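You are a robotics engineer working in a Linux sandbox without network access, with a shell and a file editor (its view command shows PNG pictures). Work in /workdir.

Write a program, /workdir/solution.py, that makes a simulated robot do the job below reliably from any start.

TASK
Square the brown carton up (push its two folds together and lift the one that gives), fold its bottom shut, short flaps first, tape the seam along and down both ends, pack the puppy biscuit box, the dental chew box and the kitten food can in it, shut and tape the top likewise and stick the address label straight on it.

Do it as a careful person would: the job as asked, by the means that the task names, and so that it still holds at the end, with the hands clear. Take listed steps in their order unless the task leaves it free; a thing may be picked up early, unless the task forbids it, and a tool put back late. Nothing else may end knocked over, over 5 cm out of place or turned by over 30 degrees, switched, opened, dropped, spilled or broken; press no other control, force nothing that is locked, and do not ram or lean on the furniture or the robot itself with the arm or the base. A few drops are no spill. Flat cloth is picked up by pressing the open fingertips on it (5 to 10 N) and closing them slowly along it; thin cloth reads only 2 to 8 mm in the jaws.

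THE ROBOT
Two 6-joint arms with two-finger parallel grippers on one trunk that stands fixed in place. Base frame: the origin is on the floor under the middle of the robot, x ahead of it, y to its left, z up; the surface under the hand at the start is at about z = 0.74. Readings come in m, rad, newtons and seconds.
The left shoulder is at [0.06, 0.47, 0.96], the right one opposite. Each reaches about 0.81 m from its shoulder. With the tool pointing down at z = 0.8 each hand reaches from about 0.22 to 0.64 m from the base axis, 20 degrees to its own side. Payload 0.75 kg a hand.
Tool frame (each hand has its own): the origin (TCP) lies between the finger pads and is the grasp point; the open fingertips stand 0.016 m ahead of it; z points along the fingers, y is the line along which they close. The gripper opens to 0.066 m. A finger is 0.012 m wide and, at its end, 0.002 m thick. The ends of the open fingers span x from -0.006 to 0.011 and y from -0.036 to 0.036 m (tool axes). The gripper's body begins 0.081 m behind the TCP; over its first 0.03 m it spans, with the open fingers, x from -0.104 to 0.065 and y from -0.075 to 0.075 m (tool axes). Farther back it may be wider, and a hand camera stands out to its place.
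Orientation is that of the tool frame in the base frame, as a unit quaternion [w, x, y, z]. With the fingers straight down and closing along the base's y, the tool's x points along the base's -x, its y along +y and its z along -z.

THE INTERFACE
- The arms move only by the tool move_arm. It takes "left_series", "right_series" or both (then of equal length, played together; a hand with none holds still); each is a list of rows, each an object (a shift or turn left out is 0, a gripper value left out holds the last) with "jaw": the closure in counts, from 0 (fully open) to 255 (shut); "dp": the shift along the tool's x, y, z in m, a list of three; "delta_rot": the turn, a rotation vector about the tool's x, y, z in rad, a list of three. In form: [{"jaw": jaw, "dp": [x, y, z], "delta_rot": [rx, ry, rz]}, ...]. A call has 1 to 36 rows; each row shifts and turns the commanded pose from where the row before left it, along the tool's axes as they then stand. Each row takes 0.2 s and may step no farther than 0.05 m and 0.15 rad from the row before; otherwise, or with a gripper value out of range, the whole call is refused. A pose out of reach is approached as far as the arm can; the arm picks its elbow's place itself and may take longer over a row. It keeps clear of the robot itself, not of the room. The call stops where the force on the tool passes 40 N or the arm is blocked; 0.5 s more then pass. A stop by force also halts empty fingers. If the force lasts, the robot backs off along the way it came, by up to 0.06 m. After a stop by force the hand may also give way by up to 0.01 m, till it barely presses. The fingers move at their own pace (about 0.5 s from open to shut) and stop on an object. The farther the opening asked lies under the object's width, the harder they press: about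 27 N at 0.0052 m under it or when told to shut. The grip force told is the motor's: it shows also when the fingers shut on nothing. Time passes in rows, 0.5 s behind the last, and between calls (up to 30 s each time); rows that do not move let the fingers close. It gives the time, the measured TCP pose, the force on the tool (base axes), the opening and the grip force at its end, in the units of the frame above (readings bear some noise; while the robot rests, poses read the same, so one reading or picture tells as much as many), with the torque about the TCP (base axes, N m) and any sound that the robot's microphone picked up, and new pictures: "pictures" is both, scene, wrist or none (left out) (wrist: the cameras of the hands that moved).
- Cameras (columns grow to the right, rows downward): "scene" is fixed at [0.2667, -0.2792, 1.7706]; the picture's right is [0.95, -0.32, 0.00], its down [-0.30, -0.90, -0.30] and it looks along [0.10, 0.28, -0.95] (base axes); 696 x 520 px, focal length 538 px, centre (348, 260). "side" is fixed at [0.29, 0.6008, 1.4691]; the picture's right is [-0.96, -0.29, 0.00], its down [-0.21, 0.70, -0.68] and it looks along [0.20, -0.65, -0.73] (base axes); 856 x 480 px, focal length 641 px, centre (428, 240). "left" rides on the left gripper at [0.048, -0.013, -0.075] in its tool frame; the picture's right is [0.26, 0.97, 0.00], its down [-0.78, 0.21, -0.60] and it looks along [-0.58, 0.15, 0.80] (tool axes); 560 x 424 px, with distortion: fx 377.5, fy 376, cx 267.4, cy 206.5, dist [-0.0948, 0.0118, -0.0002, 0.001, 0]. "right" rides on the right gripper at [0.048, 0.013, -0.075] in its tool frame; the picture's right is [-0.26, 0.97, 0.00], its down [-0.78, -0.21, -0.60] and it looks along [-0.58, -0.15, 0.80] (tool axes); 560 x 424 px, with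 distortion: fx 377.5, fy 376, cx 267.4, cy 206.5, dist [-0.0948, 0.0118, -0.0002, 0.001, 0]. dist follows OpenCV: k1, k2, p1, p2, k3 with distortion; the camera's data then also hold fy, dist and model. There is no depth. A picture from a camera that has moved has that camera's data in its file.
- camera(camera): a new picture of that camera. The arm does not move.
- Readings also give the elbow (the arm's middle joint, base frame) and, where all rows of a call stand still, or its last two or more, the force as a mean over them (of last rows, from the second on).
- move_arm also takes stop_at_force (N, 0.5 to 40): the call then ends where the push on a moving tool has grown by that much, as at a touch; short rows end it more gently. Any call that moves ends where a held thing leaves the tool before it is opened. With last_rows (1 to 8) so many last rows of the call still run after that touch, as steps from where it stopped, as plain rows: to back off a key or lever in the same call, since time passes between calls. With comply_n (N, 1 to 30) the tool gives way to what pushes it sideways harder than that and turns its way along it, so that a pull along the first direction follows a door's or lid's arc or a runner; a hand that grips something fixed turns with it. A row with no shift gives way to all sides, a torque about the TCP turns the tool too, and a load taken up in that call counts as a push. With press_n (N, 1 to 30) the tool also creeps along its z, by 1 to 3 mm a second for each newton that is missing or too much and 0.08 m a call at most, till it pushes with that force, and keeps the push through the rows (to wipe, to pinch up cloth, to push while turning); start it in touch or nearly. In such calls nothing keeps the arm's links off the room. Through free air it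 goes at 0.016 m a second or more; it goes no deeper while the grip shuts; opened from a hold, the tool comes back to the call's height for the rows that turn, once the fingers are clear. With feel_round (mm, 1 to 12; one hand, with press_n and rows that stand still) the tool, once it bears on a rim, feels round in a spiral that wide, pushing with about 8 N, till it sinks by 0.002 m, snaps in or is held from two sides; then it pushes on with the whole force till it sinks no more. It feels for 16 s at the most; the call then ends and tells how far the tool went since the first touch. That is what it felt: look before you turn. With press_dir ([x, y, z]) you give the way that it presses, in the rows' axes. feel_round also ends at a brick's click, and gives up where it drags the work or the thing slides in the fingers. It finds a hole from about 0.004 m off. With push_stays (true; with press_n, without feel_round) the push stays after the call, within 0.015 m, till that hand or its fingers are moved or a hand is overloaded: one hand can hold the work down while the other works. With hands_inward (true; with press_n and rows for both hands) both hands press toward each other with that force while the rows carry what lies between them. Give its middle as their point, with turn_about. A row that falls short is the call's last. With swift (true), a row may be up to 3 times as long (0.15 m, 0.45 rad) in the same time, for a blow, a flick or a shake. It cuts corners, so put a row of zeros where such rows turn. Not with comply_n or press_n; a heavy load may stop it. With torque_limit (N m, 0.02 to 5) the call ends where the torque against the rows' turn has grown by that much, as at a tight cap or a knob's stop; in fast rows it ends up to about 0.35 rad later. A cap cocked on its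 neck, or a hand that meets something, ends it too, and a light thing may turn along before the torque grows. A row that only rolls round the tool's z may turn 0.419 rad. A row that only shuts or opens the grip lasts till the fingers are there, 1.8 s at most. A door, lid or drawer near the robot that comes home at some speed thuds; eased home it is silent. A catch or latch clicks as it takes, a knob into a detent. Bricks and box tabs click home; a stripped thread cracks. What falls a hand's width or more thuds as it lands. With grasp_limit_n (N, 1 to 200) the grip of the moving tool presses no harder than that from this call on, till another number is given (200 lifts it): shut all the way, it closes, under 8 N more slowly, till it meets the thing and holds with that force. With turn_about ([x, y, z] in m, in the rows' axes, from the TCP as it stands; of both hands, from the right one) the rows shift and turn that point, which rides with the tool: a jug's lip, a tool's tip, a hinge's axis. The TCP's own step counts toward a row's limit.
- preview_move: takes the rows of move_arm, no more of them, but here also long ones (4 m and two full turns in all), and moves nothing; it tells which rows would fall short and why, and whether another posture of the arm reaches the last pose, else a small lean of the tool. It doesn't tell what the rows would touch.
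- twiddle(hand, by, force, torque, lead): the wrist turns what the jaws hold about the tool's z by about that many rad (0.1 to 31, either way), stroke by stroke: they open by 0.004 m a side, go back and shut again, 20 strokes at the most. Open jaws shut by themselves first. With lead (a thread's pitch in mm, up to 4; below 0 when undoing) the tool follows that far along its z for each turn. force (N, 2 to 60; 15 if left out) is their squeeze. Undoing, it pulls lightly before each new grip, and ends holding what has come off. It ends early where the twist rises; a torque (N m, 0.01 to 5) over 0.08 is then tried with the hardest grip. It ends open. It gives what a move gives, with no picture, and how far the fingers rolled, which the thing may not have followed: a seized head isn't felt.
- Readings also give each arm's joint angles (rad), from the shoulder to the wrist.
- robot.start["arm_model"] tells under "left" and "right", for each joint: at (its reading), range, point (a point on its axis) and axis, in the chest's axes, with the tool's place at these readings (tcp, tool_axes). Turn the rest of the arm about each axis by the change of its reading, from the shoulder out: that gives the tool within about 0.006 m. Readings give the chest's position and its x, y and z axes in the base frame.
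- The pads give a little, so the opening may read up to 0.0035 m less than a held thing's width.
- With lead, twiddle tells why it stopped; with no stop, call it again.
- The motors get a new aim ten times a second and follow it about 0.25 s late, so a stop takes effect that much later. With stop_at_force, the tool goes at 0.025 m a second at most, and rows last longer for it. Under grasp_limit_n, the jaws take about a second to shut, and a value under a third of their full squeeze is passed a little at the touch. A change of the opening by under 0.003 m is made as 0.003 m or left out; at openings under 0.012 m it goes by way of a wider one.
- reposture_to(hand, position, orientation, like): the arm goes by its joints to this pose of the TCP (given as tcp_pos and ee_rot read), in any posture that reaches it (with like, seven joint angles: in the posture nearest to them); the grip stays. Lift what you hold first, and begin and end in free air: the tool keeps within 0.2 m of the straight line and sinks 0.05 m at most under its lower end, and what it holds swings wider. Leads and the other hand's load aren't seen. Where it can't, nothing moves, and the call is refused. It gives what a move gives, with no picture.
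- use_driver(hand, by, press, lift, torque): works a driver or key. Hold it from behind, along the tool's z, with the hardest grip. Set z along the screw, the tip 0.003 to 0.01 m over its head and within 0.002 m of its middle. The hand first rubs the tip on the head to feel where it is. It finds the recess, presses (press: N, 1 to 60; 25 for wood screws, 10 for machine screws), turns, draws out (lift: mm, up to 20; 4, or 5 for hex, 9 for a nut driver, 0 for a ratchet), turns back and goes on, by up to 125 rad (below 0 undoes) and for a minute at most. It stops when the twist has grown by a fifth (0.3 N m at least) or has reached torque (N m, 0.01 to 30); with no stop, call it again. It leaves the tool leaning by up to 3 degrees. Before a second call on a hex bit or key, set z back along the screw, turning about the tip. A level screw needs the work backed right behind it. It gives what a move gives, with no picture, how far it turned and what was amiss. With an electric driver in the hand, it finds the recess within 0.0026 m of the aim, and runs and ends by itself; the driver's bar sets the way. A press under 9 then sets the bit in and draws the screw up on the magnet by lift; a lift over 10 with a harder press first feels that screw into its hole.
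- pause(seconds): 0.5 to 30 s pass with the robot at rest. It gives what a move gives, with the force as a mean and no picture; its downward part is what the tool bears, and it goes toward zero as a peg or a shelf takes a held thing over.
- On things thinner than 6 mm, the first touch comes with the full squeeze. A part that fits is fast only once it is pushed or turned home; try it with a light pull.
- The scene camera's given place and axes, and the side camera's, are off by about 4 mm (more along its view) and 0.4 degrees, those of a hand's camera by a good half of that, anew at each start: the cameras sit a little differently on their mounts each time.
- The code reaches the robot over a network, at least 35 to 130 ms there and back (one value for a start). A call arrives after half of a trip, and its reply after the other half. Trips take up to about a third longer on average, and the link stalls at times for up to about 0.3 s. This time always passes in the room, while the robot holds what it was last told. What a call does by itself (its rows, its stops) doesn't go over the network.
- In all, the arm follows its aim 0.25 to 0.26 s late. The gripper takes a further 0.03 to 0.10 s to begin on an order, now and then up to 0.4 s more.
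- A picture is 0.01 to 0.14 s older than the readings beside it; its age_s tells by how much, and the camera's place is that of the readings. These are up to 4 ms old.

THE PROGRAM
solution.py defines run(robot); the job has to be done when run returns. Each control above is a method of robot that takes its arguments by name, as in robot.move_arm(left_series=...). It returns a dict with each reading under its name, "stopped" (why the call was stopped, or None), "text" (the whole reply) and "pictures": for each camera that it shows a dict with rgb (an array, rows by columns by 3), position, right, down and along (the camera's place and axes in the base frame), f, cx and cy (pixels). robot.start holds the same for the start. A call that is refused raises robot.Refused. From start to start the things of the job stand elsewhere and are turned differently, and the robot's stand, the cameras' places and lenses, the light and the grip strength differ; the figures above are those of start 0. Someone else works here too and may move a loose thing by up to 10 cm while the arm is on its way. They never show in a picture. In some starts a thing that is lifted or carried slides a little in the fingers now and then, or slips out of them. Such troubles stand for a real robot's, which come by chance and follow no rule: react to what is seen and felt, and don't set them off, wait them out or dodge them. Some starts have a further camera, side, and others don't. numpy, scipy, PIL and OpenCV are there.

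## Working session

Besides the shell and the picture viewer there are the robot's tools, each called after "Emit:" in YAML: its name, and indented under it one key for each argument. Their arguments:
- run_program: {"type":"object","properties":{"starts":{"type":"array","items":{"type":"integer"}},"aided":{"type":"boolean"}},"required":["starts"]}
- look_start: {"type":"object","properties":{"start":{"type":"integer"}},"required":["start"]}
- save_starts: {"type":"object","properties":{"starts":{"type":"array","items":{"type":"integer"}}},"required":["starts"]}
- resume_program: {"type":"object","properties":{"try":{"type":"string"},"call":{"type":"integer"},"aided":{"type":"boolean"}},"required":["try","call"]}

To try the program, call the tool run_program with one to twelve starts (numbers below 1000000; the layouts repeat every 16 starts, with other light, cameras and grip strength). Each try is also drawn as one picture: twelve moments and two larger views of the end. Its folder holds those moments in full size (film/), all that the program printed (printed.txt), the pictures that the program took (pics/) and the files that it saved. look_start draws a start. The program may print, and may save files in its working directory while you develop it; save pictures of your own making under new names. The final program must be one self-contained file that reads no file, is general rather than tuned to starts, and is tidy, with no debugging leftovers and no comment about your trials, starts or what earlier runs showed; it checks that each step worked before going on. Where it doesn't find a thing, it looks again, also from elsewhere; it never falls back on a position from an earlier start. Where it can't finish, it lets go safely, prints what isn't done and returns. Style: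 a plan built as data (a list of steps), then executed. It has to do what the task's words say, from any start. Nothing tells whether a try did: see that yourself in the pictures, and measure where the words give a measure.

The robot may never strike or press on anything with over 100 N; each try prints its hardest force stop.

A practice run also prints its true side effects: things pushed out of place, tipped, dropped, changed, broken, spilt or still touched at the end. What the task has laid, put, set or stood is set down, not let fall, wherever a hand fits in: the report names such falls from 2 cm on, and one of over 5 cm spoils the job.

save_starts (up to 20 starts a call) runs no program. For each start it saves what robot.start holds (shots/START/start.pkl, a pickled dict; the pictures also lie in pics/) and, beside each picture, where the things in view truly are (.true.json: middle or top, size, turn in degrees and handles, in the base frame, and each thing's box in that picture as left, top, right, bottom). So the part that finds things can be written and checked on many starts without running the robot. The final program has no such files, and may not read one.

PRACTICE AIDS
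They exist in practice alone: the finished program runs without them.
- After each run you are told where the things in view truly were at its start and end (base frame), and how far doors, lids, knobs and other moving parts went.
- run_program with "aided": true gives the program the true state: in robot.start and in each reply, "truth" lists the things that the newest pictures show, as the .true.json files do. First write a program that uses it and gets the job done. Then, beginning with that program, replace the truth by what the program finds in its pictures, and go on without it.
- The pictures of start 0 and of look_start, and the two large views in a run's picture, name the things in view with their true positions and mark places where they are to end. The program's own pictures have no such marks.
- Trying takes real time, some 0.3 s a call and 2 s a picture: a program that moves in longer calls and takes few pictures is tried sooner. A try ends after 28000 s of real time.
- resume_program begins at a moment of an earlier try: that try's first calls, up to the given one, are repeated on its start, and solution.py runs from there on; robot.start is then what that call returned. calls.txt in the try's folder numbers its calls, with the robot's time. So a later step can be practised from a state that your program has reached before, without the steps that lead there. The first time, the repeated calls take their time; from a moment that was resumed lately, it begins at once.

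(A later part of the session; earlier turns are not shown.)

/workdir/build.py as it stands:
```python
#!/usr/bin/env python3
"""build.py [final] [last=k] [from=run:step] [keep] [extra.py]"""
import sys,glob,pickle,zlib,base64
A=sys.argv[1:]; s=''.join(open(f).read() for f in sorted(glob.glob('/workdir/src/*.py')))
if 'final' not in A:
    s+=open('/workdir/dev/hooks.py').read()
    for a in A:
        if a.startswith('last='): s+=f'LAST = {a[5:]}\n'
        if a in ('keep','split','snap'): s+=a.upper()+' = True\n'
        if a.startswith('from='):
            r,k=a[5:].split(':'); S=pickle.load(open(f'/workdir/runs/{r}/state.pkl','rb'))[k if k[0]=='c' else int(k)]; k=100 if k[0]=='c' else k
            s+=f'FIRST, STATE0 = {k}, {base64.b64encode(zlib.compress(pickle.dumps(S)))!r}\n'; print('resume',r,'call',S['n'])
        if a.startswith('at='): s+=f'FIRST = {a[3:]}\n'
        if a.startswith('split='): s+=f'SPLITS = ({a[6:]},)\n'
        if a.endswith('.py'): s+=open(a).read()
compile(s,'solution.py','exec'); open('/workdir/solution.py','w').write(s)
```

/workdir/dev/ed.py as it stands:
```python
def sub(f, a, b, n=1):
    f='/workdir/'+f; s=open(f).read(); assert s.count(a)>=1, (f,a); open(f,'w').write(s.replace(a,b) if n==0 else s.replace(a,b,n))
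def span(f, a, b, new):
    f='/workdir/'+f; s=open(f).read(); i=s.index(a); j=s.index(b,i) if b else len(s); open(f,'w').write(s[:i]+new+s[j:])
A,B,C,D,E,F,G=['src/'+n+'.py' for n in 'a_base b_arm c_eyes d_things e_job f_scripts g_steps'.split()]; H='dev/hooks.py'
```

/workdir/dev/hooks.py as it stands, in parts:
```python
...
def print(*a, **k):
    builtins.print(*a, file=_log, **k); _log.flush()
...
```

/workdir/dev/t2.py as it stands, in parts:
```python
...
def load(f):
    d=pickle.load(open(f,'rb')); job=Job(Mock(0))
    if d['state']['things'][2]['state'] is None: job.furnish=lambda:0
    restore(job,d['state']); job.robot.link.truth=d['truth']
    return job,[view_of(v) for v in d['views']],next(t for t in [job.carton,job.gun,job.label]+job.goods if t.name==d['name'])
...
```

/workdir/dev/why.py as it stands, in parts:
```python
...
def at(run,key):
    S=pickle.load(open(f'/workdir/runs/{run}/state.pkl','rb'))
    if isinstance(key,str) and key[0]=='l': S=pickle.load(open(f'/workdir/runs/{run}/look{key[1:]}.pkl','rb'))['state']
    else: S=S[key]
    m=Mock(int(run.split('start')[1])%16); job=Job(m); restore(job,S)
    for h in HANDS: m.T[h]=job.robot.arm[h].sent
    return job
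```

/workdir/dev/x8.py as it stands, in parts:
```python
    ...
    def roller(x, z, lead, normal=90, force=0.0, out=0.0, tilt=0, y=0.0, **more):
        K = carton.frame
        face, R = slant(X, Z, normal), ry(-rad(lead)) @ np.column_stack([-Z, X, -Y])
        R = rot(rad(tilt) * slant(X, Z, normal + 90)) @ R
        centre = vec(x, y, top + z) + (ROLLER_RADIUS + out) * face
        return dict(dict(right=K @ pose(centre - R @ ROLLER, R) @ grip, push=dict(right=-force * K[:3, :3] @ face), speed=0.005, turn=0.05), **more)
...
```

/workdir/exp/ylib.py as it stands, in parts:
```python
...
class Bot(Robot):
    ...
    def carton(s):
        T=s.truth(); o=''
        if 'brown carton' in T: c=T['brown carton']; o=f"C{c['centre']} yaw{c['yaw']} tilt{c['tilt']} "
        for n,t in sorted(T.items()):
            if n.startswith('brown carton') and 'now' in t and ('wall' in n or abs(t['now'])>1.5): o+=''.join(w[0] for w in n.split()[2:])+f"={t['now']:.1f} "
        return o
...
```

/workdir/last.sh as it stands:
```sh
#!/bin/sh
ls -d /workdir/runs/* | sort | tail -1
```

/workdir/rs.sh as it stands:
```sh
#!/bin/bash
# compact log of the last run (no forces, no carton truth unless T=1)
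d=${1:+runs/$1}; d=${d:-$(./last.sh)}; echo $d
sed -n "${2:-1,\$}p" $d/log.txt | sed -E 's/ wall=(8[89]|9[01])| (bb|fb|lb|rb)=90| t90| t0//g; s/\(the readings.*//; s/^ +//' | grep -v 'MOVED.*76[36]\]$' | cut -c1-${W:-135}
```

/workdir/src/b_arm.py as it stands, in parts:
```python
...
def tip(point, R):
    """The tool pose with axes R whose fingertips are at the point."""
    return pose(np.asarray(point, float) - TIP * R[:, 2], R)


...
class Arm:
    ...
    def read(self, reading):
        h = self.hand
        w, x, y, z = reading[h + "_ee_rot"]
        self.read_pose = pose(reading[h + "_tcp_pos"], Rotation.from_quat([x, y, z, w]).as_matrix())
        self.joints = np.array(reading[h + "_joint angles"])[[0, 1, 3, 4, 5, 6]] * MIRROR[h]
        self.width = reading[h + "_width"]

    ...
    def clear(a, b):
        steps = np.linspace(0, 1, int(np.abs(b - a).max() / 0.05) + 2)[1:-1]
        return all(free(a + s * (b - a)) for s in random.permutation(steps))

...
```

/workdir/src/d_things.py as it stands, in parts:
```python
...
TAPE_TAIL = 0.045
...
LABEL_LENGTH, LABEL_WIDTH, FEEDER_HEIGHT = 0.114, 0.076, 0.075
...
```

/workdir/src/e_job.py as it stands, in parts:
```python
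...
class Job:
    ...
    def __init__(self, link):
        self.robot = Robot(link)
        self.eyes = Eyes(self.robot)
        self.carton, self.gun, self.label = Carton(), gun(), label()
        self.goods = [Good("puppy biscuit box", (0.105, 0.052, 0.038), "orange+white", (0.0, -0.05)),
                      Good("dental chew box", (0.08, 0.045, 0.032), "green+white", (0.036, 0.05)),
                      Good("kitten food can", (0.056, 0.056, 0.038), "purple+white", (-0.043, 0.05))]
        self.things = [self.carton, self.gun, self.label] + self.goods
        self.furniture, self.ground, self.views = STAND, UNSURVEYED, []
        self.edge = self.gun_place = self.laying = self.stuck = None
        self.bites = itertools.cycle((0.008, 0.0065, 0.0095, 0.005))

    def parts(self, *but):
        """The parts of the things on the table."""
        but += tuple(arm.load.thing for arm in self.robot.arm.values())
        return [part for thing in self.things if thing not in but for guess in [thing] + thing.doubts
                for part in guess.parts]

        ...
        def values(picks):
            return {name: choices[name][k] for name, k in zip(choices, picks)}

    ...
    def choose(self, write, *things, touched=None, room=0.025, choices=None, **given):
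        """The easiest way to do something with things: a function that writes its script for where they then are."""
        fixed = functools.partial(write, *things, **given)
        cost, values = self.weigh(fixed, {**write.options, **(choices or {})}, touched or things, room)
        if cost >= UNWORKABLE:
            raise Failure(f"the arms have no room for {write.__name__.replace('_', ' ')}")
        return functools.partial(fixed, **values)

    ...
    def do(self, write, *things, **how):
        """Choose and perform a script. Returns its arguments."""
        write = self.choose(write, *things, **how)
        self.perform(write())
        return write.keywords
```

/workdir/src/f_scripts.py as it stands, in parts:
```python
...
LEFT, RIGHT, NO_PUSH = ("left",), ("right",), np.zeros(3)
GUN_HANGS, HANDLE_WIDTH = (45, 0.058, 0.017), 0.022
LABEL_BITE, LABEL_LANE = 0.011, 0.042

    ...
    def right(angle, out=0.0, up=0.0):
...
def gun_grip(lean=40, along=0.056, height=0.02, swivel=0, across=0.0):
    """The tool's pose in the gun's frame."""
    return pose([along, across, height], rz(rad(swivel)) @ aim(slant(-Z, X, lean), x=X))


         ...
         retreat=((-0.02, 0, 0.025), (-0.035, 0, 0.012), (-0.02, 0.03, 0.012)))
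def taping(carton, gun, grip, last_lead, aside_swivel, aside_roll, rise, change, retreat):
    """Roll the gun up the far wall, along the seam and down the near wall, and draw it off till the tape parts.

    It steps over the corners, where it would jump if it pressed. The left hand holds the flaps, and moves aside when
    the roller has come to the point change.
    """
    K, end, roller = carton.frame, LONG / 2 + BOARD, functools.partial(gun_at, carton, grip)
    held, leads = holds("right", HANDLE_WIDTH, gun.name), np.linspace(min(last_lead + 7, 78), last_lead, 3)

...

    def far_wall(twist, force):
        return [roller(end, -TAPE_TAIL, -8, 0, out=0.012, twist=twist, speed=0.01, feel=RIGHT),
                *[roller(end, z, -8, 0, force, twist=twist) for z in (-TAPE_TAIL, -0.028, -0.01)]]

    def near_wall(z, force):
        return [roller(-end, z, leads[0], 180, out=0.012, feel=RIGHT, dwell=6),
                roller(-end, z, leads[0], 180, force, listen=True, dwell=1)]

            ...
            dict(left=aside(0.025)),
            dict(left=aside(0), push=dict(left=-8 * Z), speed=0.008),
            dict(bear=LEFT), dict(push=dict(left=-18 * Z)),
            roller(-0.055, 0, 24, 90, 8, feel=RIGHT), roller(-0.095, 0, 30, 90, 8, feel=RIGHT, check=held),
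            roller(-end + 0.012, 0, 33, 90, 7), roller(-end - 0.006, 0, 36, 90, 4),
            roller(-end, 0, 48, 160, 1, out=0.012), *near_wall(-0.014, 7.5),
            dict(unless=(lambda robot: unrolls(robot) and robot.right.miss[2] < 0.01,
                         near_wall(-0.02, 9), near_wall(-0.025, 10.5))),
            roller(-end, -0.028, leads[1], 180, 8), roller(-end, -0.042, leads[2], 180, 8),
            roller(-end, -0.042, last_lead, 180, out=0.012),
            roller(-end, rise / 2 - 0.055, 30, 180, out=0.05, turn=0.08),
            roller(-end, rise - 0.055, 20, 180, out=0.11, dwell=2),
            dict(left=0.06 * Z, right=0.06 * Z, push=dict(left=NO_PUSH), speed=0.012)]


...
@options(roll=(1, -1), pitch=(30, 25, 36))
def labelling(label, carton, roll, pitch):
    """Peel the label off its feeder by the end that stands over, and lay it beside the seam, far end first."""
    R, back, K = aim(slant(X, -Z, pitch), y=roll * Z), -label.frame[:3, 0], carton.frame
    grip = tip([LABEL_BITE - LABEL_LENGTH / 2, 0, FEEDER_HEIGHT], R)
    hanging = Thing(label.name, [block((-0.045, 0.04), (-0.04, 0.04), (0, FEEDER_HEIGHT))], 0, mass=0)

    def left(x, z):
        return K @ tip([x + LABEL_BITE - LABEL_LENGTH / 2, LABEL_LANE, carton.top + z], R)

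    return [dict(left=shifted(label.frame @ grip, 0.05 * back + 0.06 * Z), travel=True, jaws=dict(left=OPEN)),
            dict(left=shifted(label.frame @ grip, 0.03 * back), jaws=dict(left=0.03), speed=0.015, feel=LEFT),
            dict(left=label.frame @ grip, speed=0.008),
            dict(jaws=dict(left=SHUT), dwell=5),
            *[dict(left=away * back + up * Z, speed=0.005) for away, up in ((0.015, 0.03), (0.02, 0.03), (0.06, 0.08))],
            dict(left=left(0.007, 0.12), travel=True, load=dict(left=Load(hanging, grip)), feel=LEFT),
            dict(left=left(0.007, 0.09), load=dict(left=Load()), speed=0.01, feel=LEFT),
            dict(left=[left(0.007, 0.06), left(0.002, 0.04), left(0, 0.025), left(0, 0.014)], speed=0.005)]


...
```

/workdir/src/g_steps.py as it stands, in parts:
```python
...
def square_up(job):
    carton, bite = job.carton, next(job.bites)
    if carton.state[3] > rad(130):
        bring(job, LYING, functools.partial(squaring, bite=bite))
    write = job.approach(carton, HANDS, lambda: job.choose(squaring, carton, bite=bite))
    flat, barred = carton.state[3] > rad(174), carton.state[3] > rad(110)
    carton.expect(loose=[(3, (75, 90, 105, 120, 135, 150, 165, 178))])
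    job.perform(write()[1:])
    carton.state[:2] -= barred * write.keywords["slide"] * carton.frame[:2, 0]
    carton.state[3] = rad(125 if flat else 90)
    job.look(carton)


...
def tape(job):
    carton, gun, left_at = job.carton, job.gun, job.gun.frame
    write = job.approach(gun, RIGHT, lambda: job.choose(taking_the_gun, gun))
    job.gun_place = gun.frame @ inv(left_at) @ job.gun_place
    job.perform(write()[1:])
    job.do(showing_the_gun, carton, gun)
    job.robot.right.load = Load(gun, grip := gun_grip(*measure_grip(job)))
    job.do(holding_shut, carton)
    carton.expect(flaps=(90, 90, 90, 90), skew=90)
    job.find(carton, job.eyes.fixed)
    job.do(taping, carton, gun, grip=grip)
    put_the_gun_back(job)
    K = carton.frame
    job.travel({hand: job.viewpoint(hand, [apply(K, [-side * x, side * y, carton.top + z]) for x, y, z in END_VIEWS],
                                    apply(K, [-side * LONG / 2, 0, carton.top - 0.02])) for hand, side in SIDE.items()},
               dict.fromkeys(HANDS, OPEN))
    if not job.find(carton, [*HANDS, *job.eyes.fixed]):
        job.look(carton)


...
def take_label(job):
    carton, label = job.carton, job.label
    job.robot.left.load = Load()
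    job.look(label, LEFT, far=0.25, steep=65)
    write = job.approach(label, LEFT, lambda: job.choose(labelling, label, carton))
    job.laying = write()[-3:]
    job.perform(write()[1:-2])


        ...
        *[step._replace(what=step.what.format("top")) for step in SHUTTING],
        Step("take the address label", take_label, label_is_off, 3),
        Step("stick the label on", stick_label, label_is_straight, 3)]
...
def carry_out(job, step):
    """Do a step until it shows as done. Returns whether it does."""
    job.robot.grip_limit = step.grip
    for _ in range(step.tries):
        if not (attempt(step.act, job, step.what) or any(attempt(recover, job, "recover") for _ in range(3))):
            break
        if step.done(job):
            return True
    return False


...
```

```bash
cd /workdir && cat > /tmp/e.py <<'EOF'
import sys; sys.path.insert(0,'dev')
from ed import *
sub(E,'''        self.edge = self.gun_place = self.laying = self.stuck = None
        self.bites = itertools.cycle((0.008, 0.0065, 0.0095, 0.005))
''','''        self.edge = self.gun_place = self.laying = self.stuck = None
        self.retries = 0
''')
sub(E,'''    def parts(self, *but):
        """The parts of the things on the table."""''','''    def vary(self, *values):
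        """The first value at the first try of a step, and another one at each further try."""
        return values[self.retries % len(values)]

    def parts(self, *but):
        """The parts of the things on the table."""''')
sub(G,'carton, bite = job.carton, next(job.bites)','carton, bite = job.carton, job.vary(0.008, 0.0065, 0.0095, 0.005)')
sub(G,'''    for _ in range(step.tries):
        if not (attempt''','''    for retries in range(step.tries):
        job.retries = retries
        if not (attempt''')
sub(F,'''    def far_wall(twist, force):
        return [roller(end, -TAPE_TAIL, -8, 0, out=0.012, twist=twist, speed=0.01, feel=RIGHT),
                *[roller(end, z, -8, 0, force, twist=twist) for z in (-TAPE_TAIL, -0.028, -0.01)]]
''','''    def far_wall(twist, force):
        return [roller(end, -TAPE_TAIL, -8, 0, out=0.012, twist=twist, speed=0.01, feel=RIGHT),
                roller(end, -TAPE_TAIL, -8, 0, force + firmer, twist=twist, dwell=1, bear=RIGHT),
                *[roller(end, z, -8, 0, force + firmer, twist=twist) for z in (-0.028, -0.01)]]
''')
sub(F,'def taping(carton, gun, grip, last_lead, aside_swivel, aside_roll, rise, change, retreat):','def taping(carton, gun, grip, last_lead, aside_swivel, aside_roll, rise, change, retreat, firmer=0.0):')
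sub(F,'roller(-end, z, leads[0], 180, force, listen=True, dwell=1)]','roller(-end, z, leads[0], 180, force + firmer, listen=True, dwell=1)]')
sub(F,'roller(-end, -0.028, leads[1], 180, 8), roller(-end, -0.042, leads[2], 180, 8),','roller(-end, -0.028, leads[1], 180, 8 + firmer), roller(-end, -0.042, leads[2], 180, 8 + firmer),')
sub(G,'job.do(taping, carton, gun, grip=grip)','job.do(taping, carton, gun, grip=grip, firmer=job.vary(0, 1.5, 3))')
sub(F,'LABEL_BITE, LABEL_LANE = 0.011, 0.042','LABEL_BITE, LABEL_LANE = 0.012, 0.042')
sub(F,'def labelling(label, carton, roll, pitch):','def labelling(label, carton, deeper, roll, pitch):')
sub(F,'''    grip = tip([LABEL_BITE - LABEL_LENGTH / 2, 0, FEEDER_HEIGHT], R)''','''    grip = tip([LABEL_BITE + deeper - LABEL_LENGTH / 2, 0, FEEDER_HEIGHT], R)''')
sub(G,'job.choose(labelling, label, carton))','job.choose(labelling, label, carton, deeper=job.vary(0, 0.007, 0.012, -0.005)))')
sub(G,'take_label, label_is_off, 3)','take_label, label_is_off, 4)')
EOF
python3 /tmp/e.py && ./build.py from=132_start32:5 last=5 && ./rs.sh 132_start43 60,110 | cut -c1-200 | head -50
```

```text
resume 132_start32 call 122
runs/132_start43
.[97] r[384,-218,1036] m[-2,-1,1] F[0,-1,-2] w45 C[371,-219,876] y-25 lb=81 rb=81  
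see[102] brown carton q0.65/1 [418,-139] [-25,87,84,0,82,0] err[7,3,1] 0.5 | C[371,-219,876] y-25 lb=81 rb=81 
plan scripts 4.3 left_swivel:30 press_end:-1 press_way:(1, -4, -0.042) press_swivel:-10
plan folding_long_flaps 4.3 left_swivel:30 press_end:-1 press_way:(1, -4, -0.042) press_swivel:-10
.[104] r[384,-177,967] m[-1,1,-1] F[0,1,3] w66 C[371,-219,876] y-25 lb=81 rb=81  
.[105] r[384,-177,907] m[0,1,8] F[1,-1,18] w65 C[373,-219,876] y-25 lb=88  
.[106] l[456,-76,1037] m[-2,1,-2] F[0,0,2] w0 C[373,-219,876] y-25 lb=88  
.[107] l[456,-76,1025] m[-1,0,-5] F[1,-1,8] w0 C[373,-219,876] y-25 lb=88  
.[109] l[421,-158,934] m[-3,-2,-12] F[-2,4,5] w0 C[373,-219,876] y-25  
.[110] l[451,-89,1058] m[0,-1,-6] F[2,-1,-1] w0 C[372,-217,876] y-25 bb=52 lb=86 rb=89  
.[113] r[389,-203,1037] m[-2,2,0] F[0,1,2] w0 C[372,-217,876] y-25 bb=52 lb=86 rb=89  
.[114] r[389,-203,1025] m[-3,0,-3] F[0,0,7] w0 C[372,-217,876] y-25 bb=52 lb=86 rb=89  
.[116] r[426,-122,934] m[0,-1,-10] F[-3,-2,4] w0 C[372,-220,876] y-26 bb=50 ft=3  
.[117] r[395,-191,1058] m[1,1,-2] F[2,2,0] w0 C[372,-220,876] y-26 bb=50 fb=52 lb=88 rb=88  
see[123] brown carton q0.68/1 [418,-138] [-26,90,87,54,87,52] err[7,3,1] 0.5 | C[372,-220,876] y-26 bb=50 fb=52 lb=88 rb=88 
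STEP 5 tape the bottom [123] t=346.0
plan taking_the_gun 0.0 
see[125] tape gun q0.76/1 [407,-543] 10 err[5,4] -1.6 z0.769
.[126] r[472,-531,788] m[-2,0,0] F[1,0,2] w46 C[372,-220,876] y-26 bb=50 fb=52 lb=88 rb=88  
.[127] r[472,-531,748] m[-2,0,0] F[-1,0,2] w46 C[372,-220,876] y-26 bb=50 fb=52 lb=88 rb=88  
.[128] r[472,-531,748] m[0,-2,-1] F[-2,0,2] w22 C[372,-220,876] y-26 bb=50 fb=52 lb=88 rb=88  
.[129] r[472,-531,758] m[0,-1,0] F[3,-1,-8] w22 C[372,-220,876] y-26 bb=50 fb=52 lb=88 rb=88  
.[130] r[472,-531,788] m[1,-1,3] F[2,-1,-7] w22 C[372,-220,876] y-26 bb=50 fb=52 lb=88 rb=88  
g[131] goal[226,-323,-81] m[2,0,4] true[384,-248,-80] off[1,1,0] p0 F[0,1,-6] w22 lm[0,0,-6] 
plan showing_the_gun 0.0 
grip[138] [51,2,14] 48.8 sw-0.3 q0.49 err handle[6,1,-3] centre[5,0,-3]
plan holding_shut 0.0 
g[140] goal[131,31,263] m[-1,2,0] true[108,18,88] off[0,0,0] p0 F[-2,-2,-5] w22 lm[-2,1,0] 
g[141] goal[131,32,263] m[-1,2,0] true[108,18,88] off[0,0,0] p0 F[-2,-1,-6] w22 lm[-3,1,-6] 
see[143] brown carton q0.70/1 [417,-136] [-26,90,90,90,90,90] err[7,7,1] 0.3 | C[372,-221,876] y-26 ft=3 
plan taping 2155.5 
Trouble, trying to tape the bottom: the arms have no room for taping.
g[144] goal[130,33,264] m[-1,1,1] true[108,18,88] off[0,0,0] p0 F[0,-2,-4] w22 lm[0,-2,2] 
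g[145] goal[130,33,264] m[-1,1,0] true[108,18,88] off[0,0,0] p0 F[-1,-1,-6] w22 lm[0,-2,2] 
g[146] goal[130,33,294] m[-1,0,2] true[110,16,118] off[0,0,0] p0 F[-2,-3,-7] w22 lm[-1,1,3] 
see[148] brown carton q0.59/1 [418,-137] [-26,90,90,90,90,90] err[7,5,1] -0.2 | C[372,-220,876] y-26 bb=53 fb=53 lb=88 rb=88 
plan laying_the_gun_down 0.0 
.[151] r[467,-532,798] m[-1,0,0] F[0,0,-3] w22 C[372,-220,876] y-26 bb=53 fb=53 lb=88 rb=88  
.[152] r[467,-532,760] m[-2,1,0] F[-2,0,1] w22 C[372,-220,876] y-26 bb=53 fb=53 lb=88 rb=88  
.[153] r[467,-532,748] m[-2,1,0] F[-2,1,3] w22 C[372,-220,876] y-26 bb=53 fb=53 lb=88 rb=88  
.[154] r[467,-532,748] m[-2,1,0] F[-2,1,1] w46 C[372,-220,876] y-26 bb=53 fb=53 lb=88 rb=88  
.[155] r[467,-532,878] m[-3,2,0] F[0,0,-2] w66 C[372,-220,876] y-26 bb=53 fb=53 lb=88 rb=88  
see[156] tape gun q0.78/1 [399,-540] 10 err[3,4] -1.5 z0.769
see[161] brown carton q0.52/2 [418,-139] [-26,90,90,90,90,90] err[8,3,1] 0.1 | C[372,-220,876] y-26 bb=53 fb=53 lb=88 rb=88 
CHECK FAILED
plan taking_the_gun 0.0 
see[163] tape gun q0.78/1 [400,-540] 9 err[4,4] -1.6 z0.769
.[164] r[465,-529,788] m[-1,-1,1] F[1,-1,2] w46 C[372,-220,876] y-26 bb=53 fb=53 lb=88 rb=88  
.[165] r[465,-529,748] m[-2,1,-1] F[-3,0,3] w46 C[372,-220,876] y-26 bb=53 fb=53 lb=88 rb=88  
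```

Emit:
resume_program:
  try: "132_start32"
  call: 122
  aided: true

```text
start 32: the program ran to its end; ended at 491 s after 53 calls; force stops 0; side effects: none; picture: runs/133_start32/film.png
truly, at the start (base frame, m): brown carton middle [0.46, -0.113, 0.742], turned -90.0 degrees; puppy biscuit box middle [0.445, 0.138, 0.759], turned -86.0 degrees; brown carton inside top [0.415, -0.113, 0.828], turned -90.0 degrees; dental chew box middle [0.316, 0.192, 0.756], turned 68.0 degrees; kitten food can middle [0.369, 0.095, 0.759], turned -88.0 degrees; address label middle [0.575, 0.148, 0.815], turned -90.0 degrees; brown carton left bottom flap middle [0.37, -0.077, 0.749], turned to 0.0 degrees (shut 90.0, open 0.0); brown carton front bottom flap middle [0.366, -0.113, 0.742], turned to 0.0 degrees (shut 90.0, open 0.0); brown carton left wall middle [0.46, -0.077, 0.749], turned to 2.0 degrees (shut 90.0, open 0.0); brown carton back bottom flap middle [0.366, -0.282, 0.752], turned to 0.0 degrees (shut 90.0, open 0.0); brown carton back wall middle [0.46, -0.282, 0.752], turned to 178.0 degrees (shut 90.0, open 0.0); brown carton left top flap middle [0.55, -0.077, 0.749], turned to 0.0 degrees (shut 90.0, open 0.0); brown carton front top flap middle [0.554, -0.113, 0.742], turned to 0.0 degrees (shut 90.0, open 0.0); orange ball middle [0.327, 0.301, 0.762], turned -90.0 degrees; brown carton back top flap middle [0.554, -0.282, 0.752], turned to 0.0 degrees (shut 90.0, open 0.0); blue ball middle [0.389, 0.301, 0.762], turned -90.0 degrees
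truly, at the end (base frame, m): brown carton middle [0.336, -0.218, 0.876], turned -25.0 degrees; puppy biscuit box middle [0.445, 0.138, 0.759], turned -86.0 degrees; brown carton inside top [0.372, -0.14, 0.921], turned -25.0 degrees; dental chew box middle [0.316, 0.192, 0.756], turned 68.0 degrees; kitten food can middle [0.369, 0.095, 0.759], turned -88.0 degrees; address label middle [0.575, 0.148, 0.815], turned -90.0 degrees; brown carton left bottom flap middle [0.302, -0.108, 0.923], turned to 90.0 degrees (shut 90.0, open 0.0); brown carton left wall middle [0.263, -0.089, 0.876], turned to 89.0 degrees (shut 90.0, open 0.0); brown carton right bottom flap middle [0.445, -0.173, 0.923], turned to 90.0 degrees (shut 90.0, open 0.0); brown carton right wall middle [0.484, -0.191, 0.876], turned to 89.0 degrees (shut 90.0, open 0.0); brown carton back bottom flap middle [0.393, -0.101, 0.927], turned to 90.3 degrees (shut 90.0, open 0.0); brown carton front bottom flap middle [0.354, -0.179, 0.927], turned to 90.2 degrees (shut 90.0, open 0.0); brown carton back wall middle [0.411, -0.062, 0.876], turned to 91.0 degrees (shut 90.0, open 0.0); brown carton left top flap middle [0.263, -0.089, 0.787], turned to 0.0 degrees (shut 90.0, open 0.0); brown carton right top flap middle [0.484, -0.191, 0.787], turned to -0.0 degrees (shut 90.0, open 0.0); red tape gun middle [0.463, -0.515, 0.769], turned 9.0 degrees
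truly, parts that move: brown carton left bottom flap turns from 90 (shut) to 0 (open) degrees: 0 at the start, 0 to 136.8 on the way, 90 at the end; brown carton front bottom flap turns from 90 (shut) to 0 (open) degrees: 0 at the start, -0.3 to 90.3 on the way, 90.2 at the end; brown carton left wall turns from 90 (shut) to 0 (open) degrees: 2 at the start, 2 to 133.6 on the way, 89 at the end; brown carton back bottom flap turns from 90 (shut) to 0 (open) degrees: 0 at the start, -0.7 to 90.3 on the way, 90.3 at the end; brown carton back wall turns from 90 (shut) to 0 (open) degrees: 178 at the start, 46.4 to 178 on the way, 91 at the end; brown carton left top flap turns from 90 (shut) to 0 (open) degrees: 0 at the start, 0 to 0 on the way, 0 at the end; brown carton front top flap turns from 90 (shut) to 0 (open) degrees: 0 at the start, -1.1 to 3.8 on the way, 0.7 at the end; brown carton back top flap turns from 90 (shut) to 0 (open) degrees: 0 at the start, -0.2 to 4.2 on the way, 1.8 at the end
```

```bash
cd /workdir && cat dev/why.py; grep -n "plan" runs/132_start43/log.txt | sed -n 5,22p | cut -c1-260; grep -n "see.*carton" runs/132_start43/log.txt | sed -n 5,12p | cut -c1-160
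```

```text
"""helpers: job = at(run, call) restores a snapshot into a mock job"""
import sys,os; argv=sys.argv; sys.argv=['x']; __name__='why'
exec(open('/workdir/dev/dry.py').read())
_h=open('/workdir/dev/hooks.py').read(); exec(_h[_h.index('def restore'):_h.index('KEEP, FIRST')])
def at(run,key):
    S=pickle.load(open(f'/workdir/runs/{run}/state.pkl','rb'))
    if isinstance(key,str) and key[0]=='l': S=pickle.load(open(f'/workdir/runs/{run}/look{key[1:]}.pkl','rb'))['state']
    else: S=S[key]
    m=Mock(int(run.split('start')[1])%16); job=Job(m); restore(job,S)
    for h in HANDS: m.T[h]=job.robot.arm[h].sent
    return job
34:  plan standing_up 0.5 above:0.045 right_tilt:15
49:  plan scripts 0.0 
50:  plan folding_short_flaps 0.0 
55:  plan write 4.4 x:0.42 left_swivel:30 press_end:-1 press_way:(1, -4, -0.042) press_swivel:-10
56:  plan shifting 0.0 
62:  plan scripts 4.3 left_swivel:30 press_end:-1 press_way:(1, -4, -0.042) press_swivel:-10
63:  plan folding_long_flaps 4.3 left_swivel:30 press_end:-1 press_way:(1, -4, -0.042) press_swivel:-10
76:  plan taking_the_gun 0.0 
84:  plan showing_the_gun 0.0 
86:  plan holding_shut 0.0 
90:  plan taping 2155.5 
96:  plan laying_the_gun_down 0.0 
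105:  plan taking_the_gun 0.0 
113:  plan showing_the_gun 0.0 
115:  plan holding_shut 0.0 
119:  plan taping 2154.6 
125:  plan laying_the_gun_down 0.0 
134:  plan taking_the_gun 0.0 
32:  see[65] brown carton q0.64/1 [401,-279] [103,94,0,0,0,0] err[7,2,0] -0.5 | C[394,-281,742] y-76 t0 wall=86 
47:  see[83] brown carton q0.70/6 [396,-156] [-89,88,1,4,0,1] err[7,4,1] 0.3 | C[302,-159,876] y-89 t90 wall=88 
53:  see[92] brown carton q0.71/1 [394,-153] [-89,88,84,-2,82,1] err[7,4,1] 0.4 | C[300,-156,876] y-89 t90 wall=88 lb=81 rb=81 
61:  see[102] brown carton q0.65/1 [418,-139] [-25,87,84,0,82,0] err[7,3,1] 0.5 | C[371,-219,876] y-25 t90 wall=88 lb=81 rb=81 
74:  see[123] brown carton q0.68/1 [418,-138] [-26,90,87,54,87,52] err[7,3,1] 0.5 | C[372,-220,876] y-26 t90 wall=89 bb=50 fb=52 lb=88 rb=88 
89:  see[143] brown carton q0.70/1 [417,-136] [-26,90,90,90,90,90] err[7,7,1] 0.3 | C[372,-221,876] y-26 t90 wall=89 bb=90 fb=90 ft=3 lb=90 rb=90 
95:  see[148] brown carton q0.59/1 [418,-137] [-26,90,90,90,90,90] err[7,5,1] -0.2 | C[372,-220,876] y-26 t90 wall=89 bb=53 fb=53 lb=88 rb=88 
103:  see[161] brown carton q0.52/2 [418,-139] [-26,90,90,90,90,90] err[8,3,1] 0.1 | C[372,-220,876] y-26 t90 wall=89 bb=53 fb=53 lb=88 rb=88 
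```

```bash
cd /workdir && ./rs.sh 133_start32 | grep -A8 "plan taping" | cut -c1-150; tail -3 runs/133_start32/log.txt | cut -c1-150; cat dev/dry.py | sed -n 1,80p | cut -c1-330
```

```text
plan taping 0.0 
g[144] goal[151,-2,-45] m[1,0,-4] true[159,-3,-55] off[0,0,0] p0 F[0,0,-2] w22 lm[1,2,-1] 
g[145] goal[139,-1,-45] m[-10,2,5] true[140,0,-48] off[-1,0,3] p6 F[8,4,-3] w22 lm[0,1,-1] 
g[146] goal[139,-1,-10] m[-19,4,2] true[142,5,-21] off[-10,0,3] p6 F[0,-4,-7] w23 lm[0,1,-1] rip
g[147] goal[110,-1,22] m[-11,1,6] true[106,2,23] off[-10,0,3] p0 F[3,4,-2] w22 lm[0,2,-2] 
g[148] goal[87,0,12] m[0,-4,3] true[92,-3,10] off[-3,-1,-1] p8 F[2,3,6] w22 lm[0,1,-2] rip, rip
g[149] goal[54,1,12] m[0,-1,1] true[57,0,10] off[-3,2,3] p8 F[2,3,4] w22 lm[1,2,-2] rip
g[150] goal[20,1,12] m[1,0,1] true[26,2,9] off[-2,3,1] p8 F[2,2,5] w22 lm[1,2,-2] rip
g[151] goal[-13,2,12] m[0,-1,1] true[-8,1,10] off[-3,3,1] p8 F[1,2,5] w22 lm[1,2,-1] rip
  see[175] brown carton q0.66/1 [373,-140] [-25,90,90,90,90,90] err[-1,0,1] -0.2 | C[336,-218,876] y-25 t90 wall=89 bb=90 fb=90 lb=90 rb=90 
ALL DONE
END [175] t=490.3
"""dry.py layouts... : run the plan on the kinematic mock, with the finder stubbed"""
exec(open('/workdir/dev/off.py').read())
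sys.path.insert(0,'/workdir/dev'); from lay import truth
import os
def setup(n):
    m=Mock(n); job=Job(m); T=truth(n); c=T['brown carton']
    job.carton.state=vec(*c['centre'][:2],rad(c['yaw']+180),rad(178),0,0,0,0)
    for g in job.goods: t=T[g.name]; g.state=vec(*t['centre'][:2],rad(t['yaw']))
    t=T['address label']; job.label.state=vec(*t['centre'][:2],rad(t['yaw']+90))
    f=f'/tmp/gun{n}.pkl'
    if not os.path.exists(f):
        V=[View(k,d) for k,d in m.start['pictures'].items()]; job.gun.sure=0.2
        locate(job.gun,V,[],vec(0.38,-0.45,0),(0.17,0.22),0.8); pickle.dump(job.gun.state,open(f,'wb'))
    job.gun.state=pickle.load(open(f,'rb'))
    job.edge=0.225 if n in (2,3,6,10,12) else 0.275; job.gun_place=job.gun.frame; job.furnish()
    for h in HANDS: job.robot.anchor(h)
    return m,job
Job.find=lambda s,t,*a,**k: t.doubts.clear() or True
Eyes.shoot=lambda s,c: None
def measure_grip(job):
    middle=apply(job.robot.right.pose@inv(gun_grip(*GUN_HANGS)),[0.15,0,0.029])
    for bearing in (180,140):
        eyes=[middle+far*rz(job.carton.state[2]+rad(bearing+aside))@slant(X,Z,up) for far in (0.3,0.26,0.36) for aside in (0,-12,12,-24) for up in (20,32,8)]
        job.travel(dict(left=job.viewpoint('left',eyes,middle)),dict(left=OPEN))
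    return vec(49,0.05,0.016,0,0)
def holds(*a): return lambda r: None
def arrived(*a): return lambda r: None
_p=Job.perform
Job.perform=lambda s,script: _p(s,[{k:v for k,v in l.items() if k not in('check','feel','unless')} for l in script])
_rd=Mock.reading
def rd(s): r=_rd(s); r['text']='rip snap'; return r
Mock.reading=rd
_w=Job.weigh; OUT=[]
def w(s,write,choices,*a,**k):
    t=time.time(); c,v=_w(s,write,choices,*a,**k); name=getattr(write,'func',write).__name__
    OUT.append(f"{name[:14]}={c:.1f}"+(f"({time.time()-t:.0f}s)" if time.time()-t>3 else '')+('['+' '.join(f'{n[:9]}:{x}' for n,x in v.items() if x!=choices[n][0])+']' if VERB or c>LIM else '')+('\n        '+explain(s,write(**v),*a)+'\n       ' if c>LIM else '')); return c,v
Job.weigh=w
def explain(job,script,touched,room=0.025,top=6,lim=0.5):
    "labelled worst margins of a script"
    named=[('furn',p) for p in job.furniture]+[(t.name[:7],p) for t in job.things if t not in touched and all(t is not a.load.thing for a in job.robot.arm.values()) for p in t.parts+placed(t.frame,t.halo)]
    solid=Solid([p for _,p in named]); arms=job.robot.arm; L={}
    def note(i,what,m,raw): 
        if m<L.get((i,what),(9,))[0]: L[(i,what)]=(m,raw)
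    def near(P): d=solid.distances(P); return named[d.argmin()][0],d.min()
    stations={h:[(a.goal,a.push,a.opening)] for h,a in arms.items()}; joints={h:a.q for h,a in arms.items()}; loads={h:a.load for h,a in arms.items()}
    for i,leg in enumerate(script):
        loads.update(leg.get('load',{})); P={**(P if i else {h:a.push for h,a in arms.items()}),**leg.get('push',{})}
        if 'sweep' in leg:
            n,d=near(leg['sweep']); note(i,'sweep-'+n,(d+0.003)/room,d); rest=np.percentile(np.append(leg['sweep'][leg['sweep'][:,2]<TABLE+0.01,0],1),15)-job.edge; note(i,'edge',(rest+0.01)/0.03,rest)
        hands=[h for h in HANDS if h in leg]; stations={h:w[-1:] for h,w in stations.items()}; coarse=99 if 'travel' in leg else 1
        lay_out(stations,**{**motion(leg),'push':None,'dwell':0,'speed':0.05*coarse,'turn':0.3*coarse})
        for k in range(1,len(stations['left']) if hands else 0):
            for h in hands:
                T,_,o=stations[h][k]; last=joints[h]; joints[h],slack=solve(h,T); q=joints[h]; tips,body=arm_skin(h,q,o)
                m=np.concatenate([q-LIMITS[:,0],LIMITS[:,1]-q]); note(i,h[0]+('-reach' if slack<m.min()-1e-6 else f'-q{m.argmin()%6}'),slack/0.25,slack)
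                note(i,h[0]+'-jump',(1.6*coarse-np.abs(q-last).max())/0.8,0)
                n,d=near(np.vstack([tips,apply(T,loads[h].skin)])); note(i,h[0]+'-tips-'+n,(d+0.008)/room,d)
                n,d=near(body); note(i,h[0]+'-body-'+n,(d+0.003)/room,d); d=body[:,2].min()-TABLE; note(i,h[0]+'-table',(d+0.003)/room,d)
            right=arm_parts('right',joints['right'],stations['right'][k][2])+placed(stations['right'][k][0],loads['right'].parts)
            d=Solid(right).distances(np.vstack(arm_skin('left',joints['left'],stations['left'][k][2]))).min(); note(i,'arms',(d+0.005)/0.025,d); d=room_between({h:joints[h]+give(h,joints[h],loads[h],P[h]) for h in HANDS},{h:stations[h][k][2] for h in HANDS}); note(i,'led',(d-0.006)/0.022,d)
    G={}
    for (i,w),(m,raw) in L.items():
        if m<lim: G.setdefault(w,[]).append((m,raw,i))
    return '; '.join(f"{w} {min(v)[1]:.3f}@{min(v)[2]}({min(x[2] for x in v)}-{max(x[2] for x in v)})" for w,v in sorted(G.items(),key=lambda kv:min(kv[1]))[:top])+f' /{len(script)}'
VERB='-v' in sys.argv; LIM=float(os.environ.get('LIM',3))
if __name__=='__main__':
  for n in [int(a) for a in sys.argv[1:] if a[0]!='-'] or range(16):
    m,job=setup(n); print('==',n,'gun',job.gun.state); t0=time.time()
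    for st in PLAN[1:1+int(os.environ.get('N',99))]:
        OUT.clear()
        try:
            st.act(job)
            if st is PLAN[1]: job.carton.state[3]=rad(155); st.act(job)
        except Failure as e: print('  FAIL',st.what,e,' '.join(OUT)); break
        o=[x for x in OUT if VERB or float(x.split('=')[1].split('(')[0].split('[')[0])>LIM]
        if o or VERB: print(f'  {st.what[:22]:22s} t={m.t:.0f}',' '.join(o))
    print('  end t',round(m.t),'calls',m.n,'cpu',round(time.time()-t0))
```

```bash
cd /workdir && cat > /tmp/w.py <<'EOF'
exec(open('/workdir/dev/why.py').read())
job=at('132_start43','l143'); LIM=1
g=job.robot.right.load.grip; print(job.carton.state, g[:3,3])
try: job.choose(taping, job.carton, job.gun, grip=g)
except Failure as e: print(e)
print(*OUT); OUT.clear()
for st in ((45,0.058,0.017),(49,0.058,0.017),(45,0.05,0.014),(51,0.045,0.012),(38,0.045,0.012),(51,0.06,0.022),(40,0.065,0.02)):
    try: job.choose(taping, job.carton, job.gun, grip=gun_grip(*st))
    except Failure as e: print(e)
    print(st,*OUT); OUT.clear()
EOF
python3 /tmp/w.py 2>&1 | cut -c1-260
```

```text
[ 0.417 -0.136 -0.449  1.571  1.571  1.571  1.571  1.571] [0.051 0.002 0.014]
the arms have no room for taping
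taping=2155.5[]
        r-reach -0.064@0(0-0) /35
       
(45, 0.058, 0.017) taping=0.0
(49, 0.058, 0.017) taping=0.0
(45, 0.05, 0.014) taping=0.0
the arms have no room for taping
(51, 0.045, 0.012) taping=5450.3[]
        r-reach -0.150@0(0-7); r-q2 0.108@5(5-5) /35
       
(38, 0.045, 0.012) taping=0.0
(51, 0.06, 0.022) taping=0.2
(40, 0.065, 0.02) taping=0.0
```

```bash
cd /workdir && ./rs.sh 132_start1 31,42 | cut -c1-170; ./rs.sh 132_start19 121,131 | cut -c1-170; ./rs.sh 132_start40 136,165 | cut -c1-170
```

```text
runs/132_start1
.[60] r[425,-355,970] m[1,-1,1] F[1,1,-1] w40 C[466,-233,742] y-94 wall=87  
see[65] brown carton q0.71/1 [470,-231] [86,91,0,0,0,0] err[4,5,0] 0.4 | C[466,-233,742] y-94 wall=87 
STEP 2 stand the carton up [65] t=166.9
plan standing_up 0.7 roll:60 above:0.045 left_tilt:20 right_tilt:15
.[67] l[479,-92,869] m[0,2,-1] F[-4,4,2] w0 r[461,-371,874] m[-2,2,-1] F[-1,0,2] w60 C[466,-233,742] y-94 wall=87  
.[68] l[478,-107,869] m[1,-1,0] F[-3,11,1] w0 r[462,-356,874] m[0,0,1] F[0,-8,-3] w60 C[467,-237,742] y-94  
.[69] l[478,-107,949] m[-25,-19,7] F[0,-1,-1] w0 r[462,-356,954] m[-3,14,0] F[2,-1,-2] w60 C[467,-201,742] y-94 wall=83  
Trouble, trying to stand the carton up: the carton is not between the hands.
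.[70]  C[467,-201,742] y-94 wall=83  
.[71]  C[467,-201,742] y-94 wall=83  
.[72] l[455,-98,1046] m[-1,1,1] F[0,0,-3] w0 r[458,-372,974] m[1,-1,3] F[1,-1,-2] w60 C[467,-201,742] y-94 wall=83  
see[74] brown carton q0.81/6 [469,-194] [87,98,0,0,0,0] err[3,6,0] 0.7 | C[467,-201,742] y-94 wall=83 
runs/132_start19
.[183] l[389,-92,923] m[-3,-5,5] F[6,6,-2] w0 r[337,-264,928] m[0,0,-1] F[-5,-8,1] w60 C[361,-266,933] y-18 t92  
.[184] l[388,-100,907] m[-3,-4,1] F[2,10,0] w0 r[342,-274,912] m[0,1,-1] F[-4,-8,1] w60 C[369,-275,912] y-18 t91  
.[185] l[387,-108,898] m[-1,-4,3] F[3,9,1] w0 r[347,-283,903] m[0,2,0] F[-2,-8,-1] w60 C[375,-284,899] y-114 t92  
.[186] l[386,-116,898] m[0,-3,2] F[4,7,-2] w0 r[353,-293,903] m[-1,3,0] F[-2,-8,-3] w60 C[380,-292,894] y178 t93  
.[187] l[385,-125,898] m[1,-2,1] F[4,6,-3] w0 r[358,-302,903] m[0,3,0] F[-2,-8,-3] w60 C[384,-300,889] y176 t94  
.[188] l[383,-133,892] m[1,-4,2] F[2,8,1] w0 r[364,-312,897] m[-2,2,1] F[-2,-8,-3] w60 C[387,-310,880] y177 t96  
.[189] l[382,-142,877] m[-15,-11,8] F[-2,7,1] w0 r[369,-321,882] m[-1,4,2] F[-3,-4,2] w60 C[427,-323,792] y175 bt=9 ft=8  thud
Trouble, trying to turn the carton over: the carton is not between the hands.
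.[190]  C[427,-324,792] y175 bt=5 ft=4  
.[191]  C[427,-324,792] y175 bt=5 ft=4  
.[192] l[370,-125,995] m[2,1,4] F[1,-1,-2] w0 r[363,-345,973] m[3,-2,0] F[0,0,-2] w60 C[428,-324,792] y175  
runs/132_start40
.[200] l[404,-160,803] m[10,-5,35] F[-6,20,16] w0 r[435,-338,807] m[0,-3,-3] F[0,-14,2] w60 C[426,-339,792] y-171  
.[201] l[401,-140,803] m[1,1,5] F[2,-5,-2] w0 r[439,-357,807] m[-1,1,-4] F[-2,1,2] w60 C[427,-332,792] y-169  
.[202] l[397,-120,903] m[1,1,5] F[2,-4,-3] w0 r[442,-377,907] m[0,3,-2] F[0,0,-3] w60 C[427,-332,792] y-169  
see[207] brown carton q0.75/5 [408,-247] [12,90,1,3,1,3] err[0,0,1] 0.6 | C[427,-332,792] y-169 
STEP 7 pack the puppy biscuit box [207] t=542.2
see[211] puppy biscui q0.56/3 [424,102] -92 err[0,-1] 0.2 z0.759
plan passing_over 0.0 pitch:15
plan passing_over 0.0 pitch:15
see[213] puppy biscui q0.50/5 [435,103] -92 err[11,0] 0.2 z0.759
.[214] l[434,99,811] m[-3,2,-1] F[-4,2,0] w66 C[427,-332,792] y-169  
.[215] l[434,99,788] m[0,1,-1] F[0,-1,1] w66 C[427,-332,792] y-169  
.[216] l[434,99,766] m[2,0,11] F[-4,5,17] w66 C[427,-332,792] y-169  
Trouble, trying to pack the puppy biscuit box: something is in the way of the puppy biscuit box.
.[217]  C[427,-332,792] y-169  
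.[218]  C[427,-332,792] y-169  
.[219] l[436,99,827] m[-1,3,2] F[1,0,-1] w66 r[260,-326,1049] m[-1,0,-1] F[0,0,-2] w66 C[427,-332,792] y-169  
see[221] brown carton q0.83/1 [408,-248] [11,90,0,1,1,3] err[0,-1,1] 0.5 | C[427,-332,792] y-169 
see[226] brown carton q0.75/1 [409,-248] [12,90,0,2,0,3] err[1,0,1] 0.7 | C[427,-332,792] y-169 
CHECK FAILED
see[230] puppy biscui q0.58/5 [426,101] -92 err[0,0] 0.2 z0.759
plan passing_over 0.0 pitch:15
plan passing_over 0.0 pitch:15
see[232] puppy biscui q0.50/5 [436,101] -92 err[10,0] 0.1 z0.759
.[233] l[436,97,811] m[-3,2,-1] F[-3,2,0] w66 C[427,-332,792] y-169  
.[234] l[436,97,788] m[-1,1,-1] F[0,0,1] w66 C[427,-332,792] y-169  
.[235] l[436,97,766] m[3,-2,12] F[-5,5,15] w66 C[427,-332,792] y-169  
Trouble, trying to pack the puppy biscuit box: something is in the way of the puppy biscuit box.
.[236]  C[427,-332,792] y-169  
.[237]  C[427,-332,792] y-169  
.[238] l[439,95,828] m[-1,2,1] F[1,-1,-2] w66 r[254,-325,1049] m[-1,0,-1] F[1,-1,-1] w66 C[427,-332,792] y-169  
```

```bash
cd /workdir && ./rs.sh 132_start34 2,60 | cut -c1-190
```

```text
runs/132_start34
see[30] brown carton q0.64/1 [407,-152] [88,178,0,0,0,0] err[-6,-3,0] -0.3 | C[412,-149,742] y-92 
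see[30] tape gun q0.75/4 [321,-573] 13 err[-12,-3] -1.7 z0.769
see[30] address labe q0.73/3 [528,47] -5 err[-7,-5] -0.6 z0.815
see[30] puppy biscui q0.85/4 [418,116] -157 err[-4,-5] -0.7 z0.759
see[30] dental chew  q0.77/3 [384,27] -190 err[-4,-4] -0.6 z0.756
see[30] kitten food  q0.79/4 [283,32] 0 err[-4,-4] 18.0 z0.759
STEP 1 square the carton up [30] t=56.1
plan scripts 1130.0 along:0.035 right_tilt:15 slide:0.07
plan write 6.3 x:0.4 y:-0.15 along:0.035 right_tilt:15 slide:0.09 left_along:0.04
plan dragging 0.1 left_along:0.04
.[32] l[370,-60,769] m[0,2,0] F[0,-1,1] w0 r[402,-262,772] m[1,-1,1] F[0,0,2] w0 C[412,-149,742] y-92 wall=2.0  
.[33] l[370,-60,751] m[-1,5,-6] F[-4,7,8] w0 r[402,-262,754] m[-3,-2,-2] F[-1,-3,10] w0 C[412,-149,742] y-92 wall=2.0  
.[34] l[360,-60,807] m[-1,-4,-4] F[0,2,-2] w0 r[400,-260,810] m[3,2,1] F[1,0,-2] w0 C[411,-148,742] y-91 wall=2.0  
see[39] brown carton q0.70/1 [405,-155] [89,178,0,0,0,0] err[-7,-7,0] -0.4 | C[411,-148,742] y-91 wall=2.0 
plan scripts 1048.2 along:0.035 left_tilt:15 right_tilt:15 left_roll:-1 slide:0.03
plan dragging 0.6 left_along:0.04
.[41] l[367,-64,769] m[1,3,-1] F[1,-1,1] w0 r[402,-265,772] m[0,2,1] F[-1,0,1] w0 C[411,-148,742] y-91 wall=2.0  
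.[42] l[367,-64,751] m[-2,3,-7] F[-2,5,7] w0 r[402,-265,754] m[-5,-2,-3] F[0,0,8] w0 C[412,-149,742] y-91 wall=2.0  
.[43] l[355,-57,807] m[2,-4,-4] F[0,0,-2] w0 r[399,-256,810] m[4,1,-1] F[2,0,-2] w0 C[409,-143,742] y-89 wall=2.0  
see[48] brown carton q0.69/1 [403,-150] [91,178,0,0,0,0] err[-6,-7,0] 0.2 | C[409,-143,742] y-89 wall=2.0 
plan scripts 5.8 along:0.035 right_tilt:15 slide:0.09
plan squaring 5.8 along:0.035 right_tilt:15 slide:0.09
see[51] brown carton q0.57/1 [406,-147] [91,178,0,0,0,0] err[-4,-4,0] -0.1 | C[409,-143,742] y-89 wall=2.0 
.[52] l[369,-13,762] m[1,2,0] F[0,-1,2] w0 r[375,-439,772] m[0,1,1] F[1,-1,1] w24 C[409,-143,742] y-89 wall=2.0  
.[53] l[369,-13,741] m[-1,-7,8] F[-2,2,11] w0 r[375,-456,748] m[-2,1,-2] F[-3,1,4] w24 C[409,-143,742] y-89 wall=2.0  
.[54] l[369,-13,741] m[-3,3,8] F[3,-3,-1] w0 r[375,-456,748] m[-1,1,-1] F[-5,1,8] w24 C[409,-143,742] y-89 wall=2.0  
.[55] l[369,-26,742] m[-8,-13,15] F[-1,2,0] w0 r[374,-426,752] m[1,10,2] F[1,-2,0] w24 C[411,-134,742] y-89 wall=2.0  
.[56] l[369,-26,750] m[2,-4,15] F[3,-3,-2] w0 r[374,-426,760] m[1,1,0] F[0,0,-2] w24 C[411,-134,742] y-89 wall=2.0  
Trouble, trying to square the carton up: a fingertip slipped off the carton's fold.
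.[57]  C[411,-134,742] y-89 wall=2.0  
.[58]  C[411,-134,742] y-89 wall=2.0  
.[59] l[371,-31,815] m[0,0,2] F[0,0,-2] w0 r[375,-425,810] m[1,0,1] F[0,0,-2] w24 C[411,-134,742] y-89 wall=2.0  
see[61] brown carton q0.80/1 [404,-140] [90,179,0,0,0,0] err[-7,-6,-1] -0.8 | C[411,-134,742] y-89 wall=2.0 
see[66] brown carton q0.73/1 [405,-140] [90,180,0,0,0,0] err[-7,-6,-3] -0.9 | C[411,-134,742] y-89 wall=2.0 
CHECK FAILED
plan scripts 2073.3 along:0.035 left_tilt:15 right_tilt:15 left_roll:-1 slide:0.03
plan write 6.8 x:0.4 y:-0.15 along:0.035 right_tilt:15 slide:0.09 left_along:0.04
plan dragging 0.6 left_along:0.04
.[68] l[365,-50,763] m[2,3,-2] F[0,0,0] w0 r[405,-250,766] m[0,1,2] F[-1,1,1] w0 C[411,-134,742] y-89 wall=2.0  
.[69] l[365,-50,751] m[-2,4,-6] F[-3,5,7] w0 r[405,-250,754] m[-3,-2,-3] F[-1,-1,11] w0 C[411,-134,742] y-89 wall=2.0  
.[70] l[360,-60,801] m[0,-4,-4] F[0,0,-2] w0 r[400,-260,804] m[4,1,0] F[0,-1,-1] w0 C[412,-143,742] y-90 wall=2.0  
see[75] brown carton q0.74/1 [405,-149] [90,180,0,0,0,0] err[-7,-6,-3] -0.1 | C[412,-143,742] y-90 wall=2.0 
plan scripts 7.3 along:0.035 right_tilt:15 slide:0.09
plan squaring 7.3 along:0.035 right_tilt:15 slide:0.09
see[78] brown carton q0.60/1 [407,-146] [90,179,0,0,0,0] err[-5,-3,-2] -0.3 | C[412,-143,742] y-90 wall=2.0 
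.[79] l[373,-12,762] m[0,1,-1] F[1,-1,0] w0 r[370,-438,771] m[0,0,1] F[0,0,2] w24 C[412,-143,742] y-90 wall=2.0  
.[80] l[373,-12,741] m[0,-3,4] F[-2,2,9] w0 r[370,-455,748] m[-1,0,-1] F[-2,1,1] w24 C[412,-143,742] y-90 wall=2.0  
.[81] l[373,-12,741] m[-2,0,4] F[2,-5,-1] w0 r[370,-455,748] m[-1,0,-1] F[-1,0,1] w24 C[412,-143,742] y-90 wall=2.0  
.[82] l[373,-25,742] m[-11,-13,10] F[-3,3,1] w0 r[370,-425,751] m[1,11,3] F[2,-1,-1] w24 C[414,-133,742] y-91 wall=2.0  
.[83] l[373,-25,750] m[-1,-4,10] F[2,-4,-2] w0 r[370,-425,759] m[2,3,2] F[2,1,-3] w24 C[414,-133,742] y-91 wall=2.0  
Trouble, trying to square the carton up: a fingertip slipped off the carton's fold.
.[84]  C[414,-133,742] y-91 wall=2.0  
.[85]  C[414,-133,742] y-91 wall=2.0  
.[86] l[372,-29,810] m[0,0,2] F[0,0,-2] w0 r[372,-422,811] m[1,1,2] F[0,-1,-2] w24 C[414,-133,742] y-91 wall=2.0  
see[88] brown carton q0.80/1 [407,-139] [89,179,0,0,0,0] err[-8,-6,-2] -0.2 | C[414,-133,742] y-91 wall=2.0 
see[93] brown carton q0.74/1 [408,-138] [89,180,0,0,0,0] err[-7,-5,-3] -0.4 | C[414,-133,742] y-91 wall=2.0 
CHECK FAILED
plan scripts 3157.7 along:0.035 right_tilt:15 slide:0.09
plan write 6.7 x:0.4 y:-0.15 along:0.035 right_tilt:15 slide:0.09 left_along:0.04
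```

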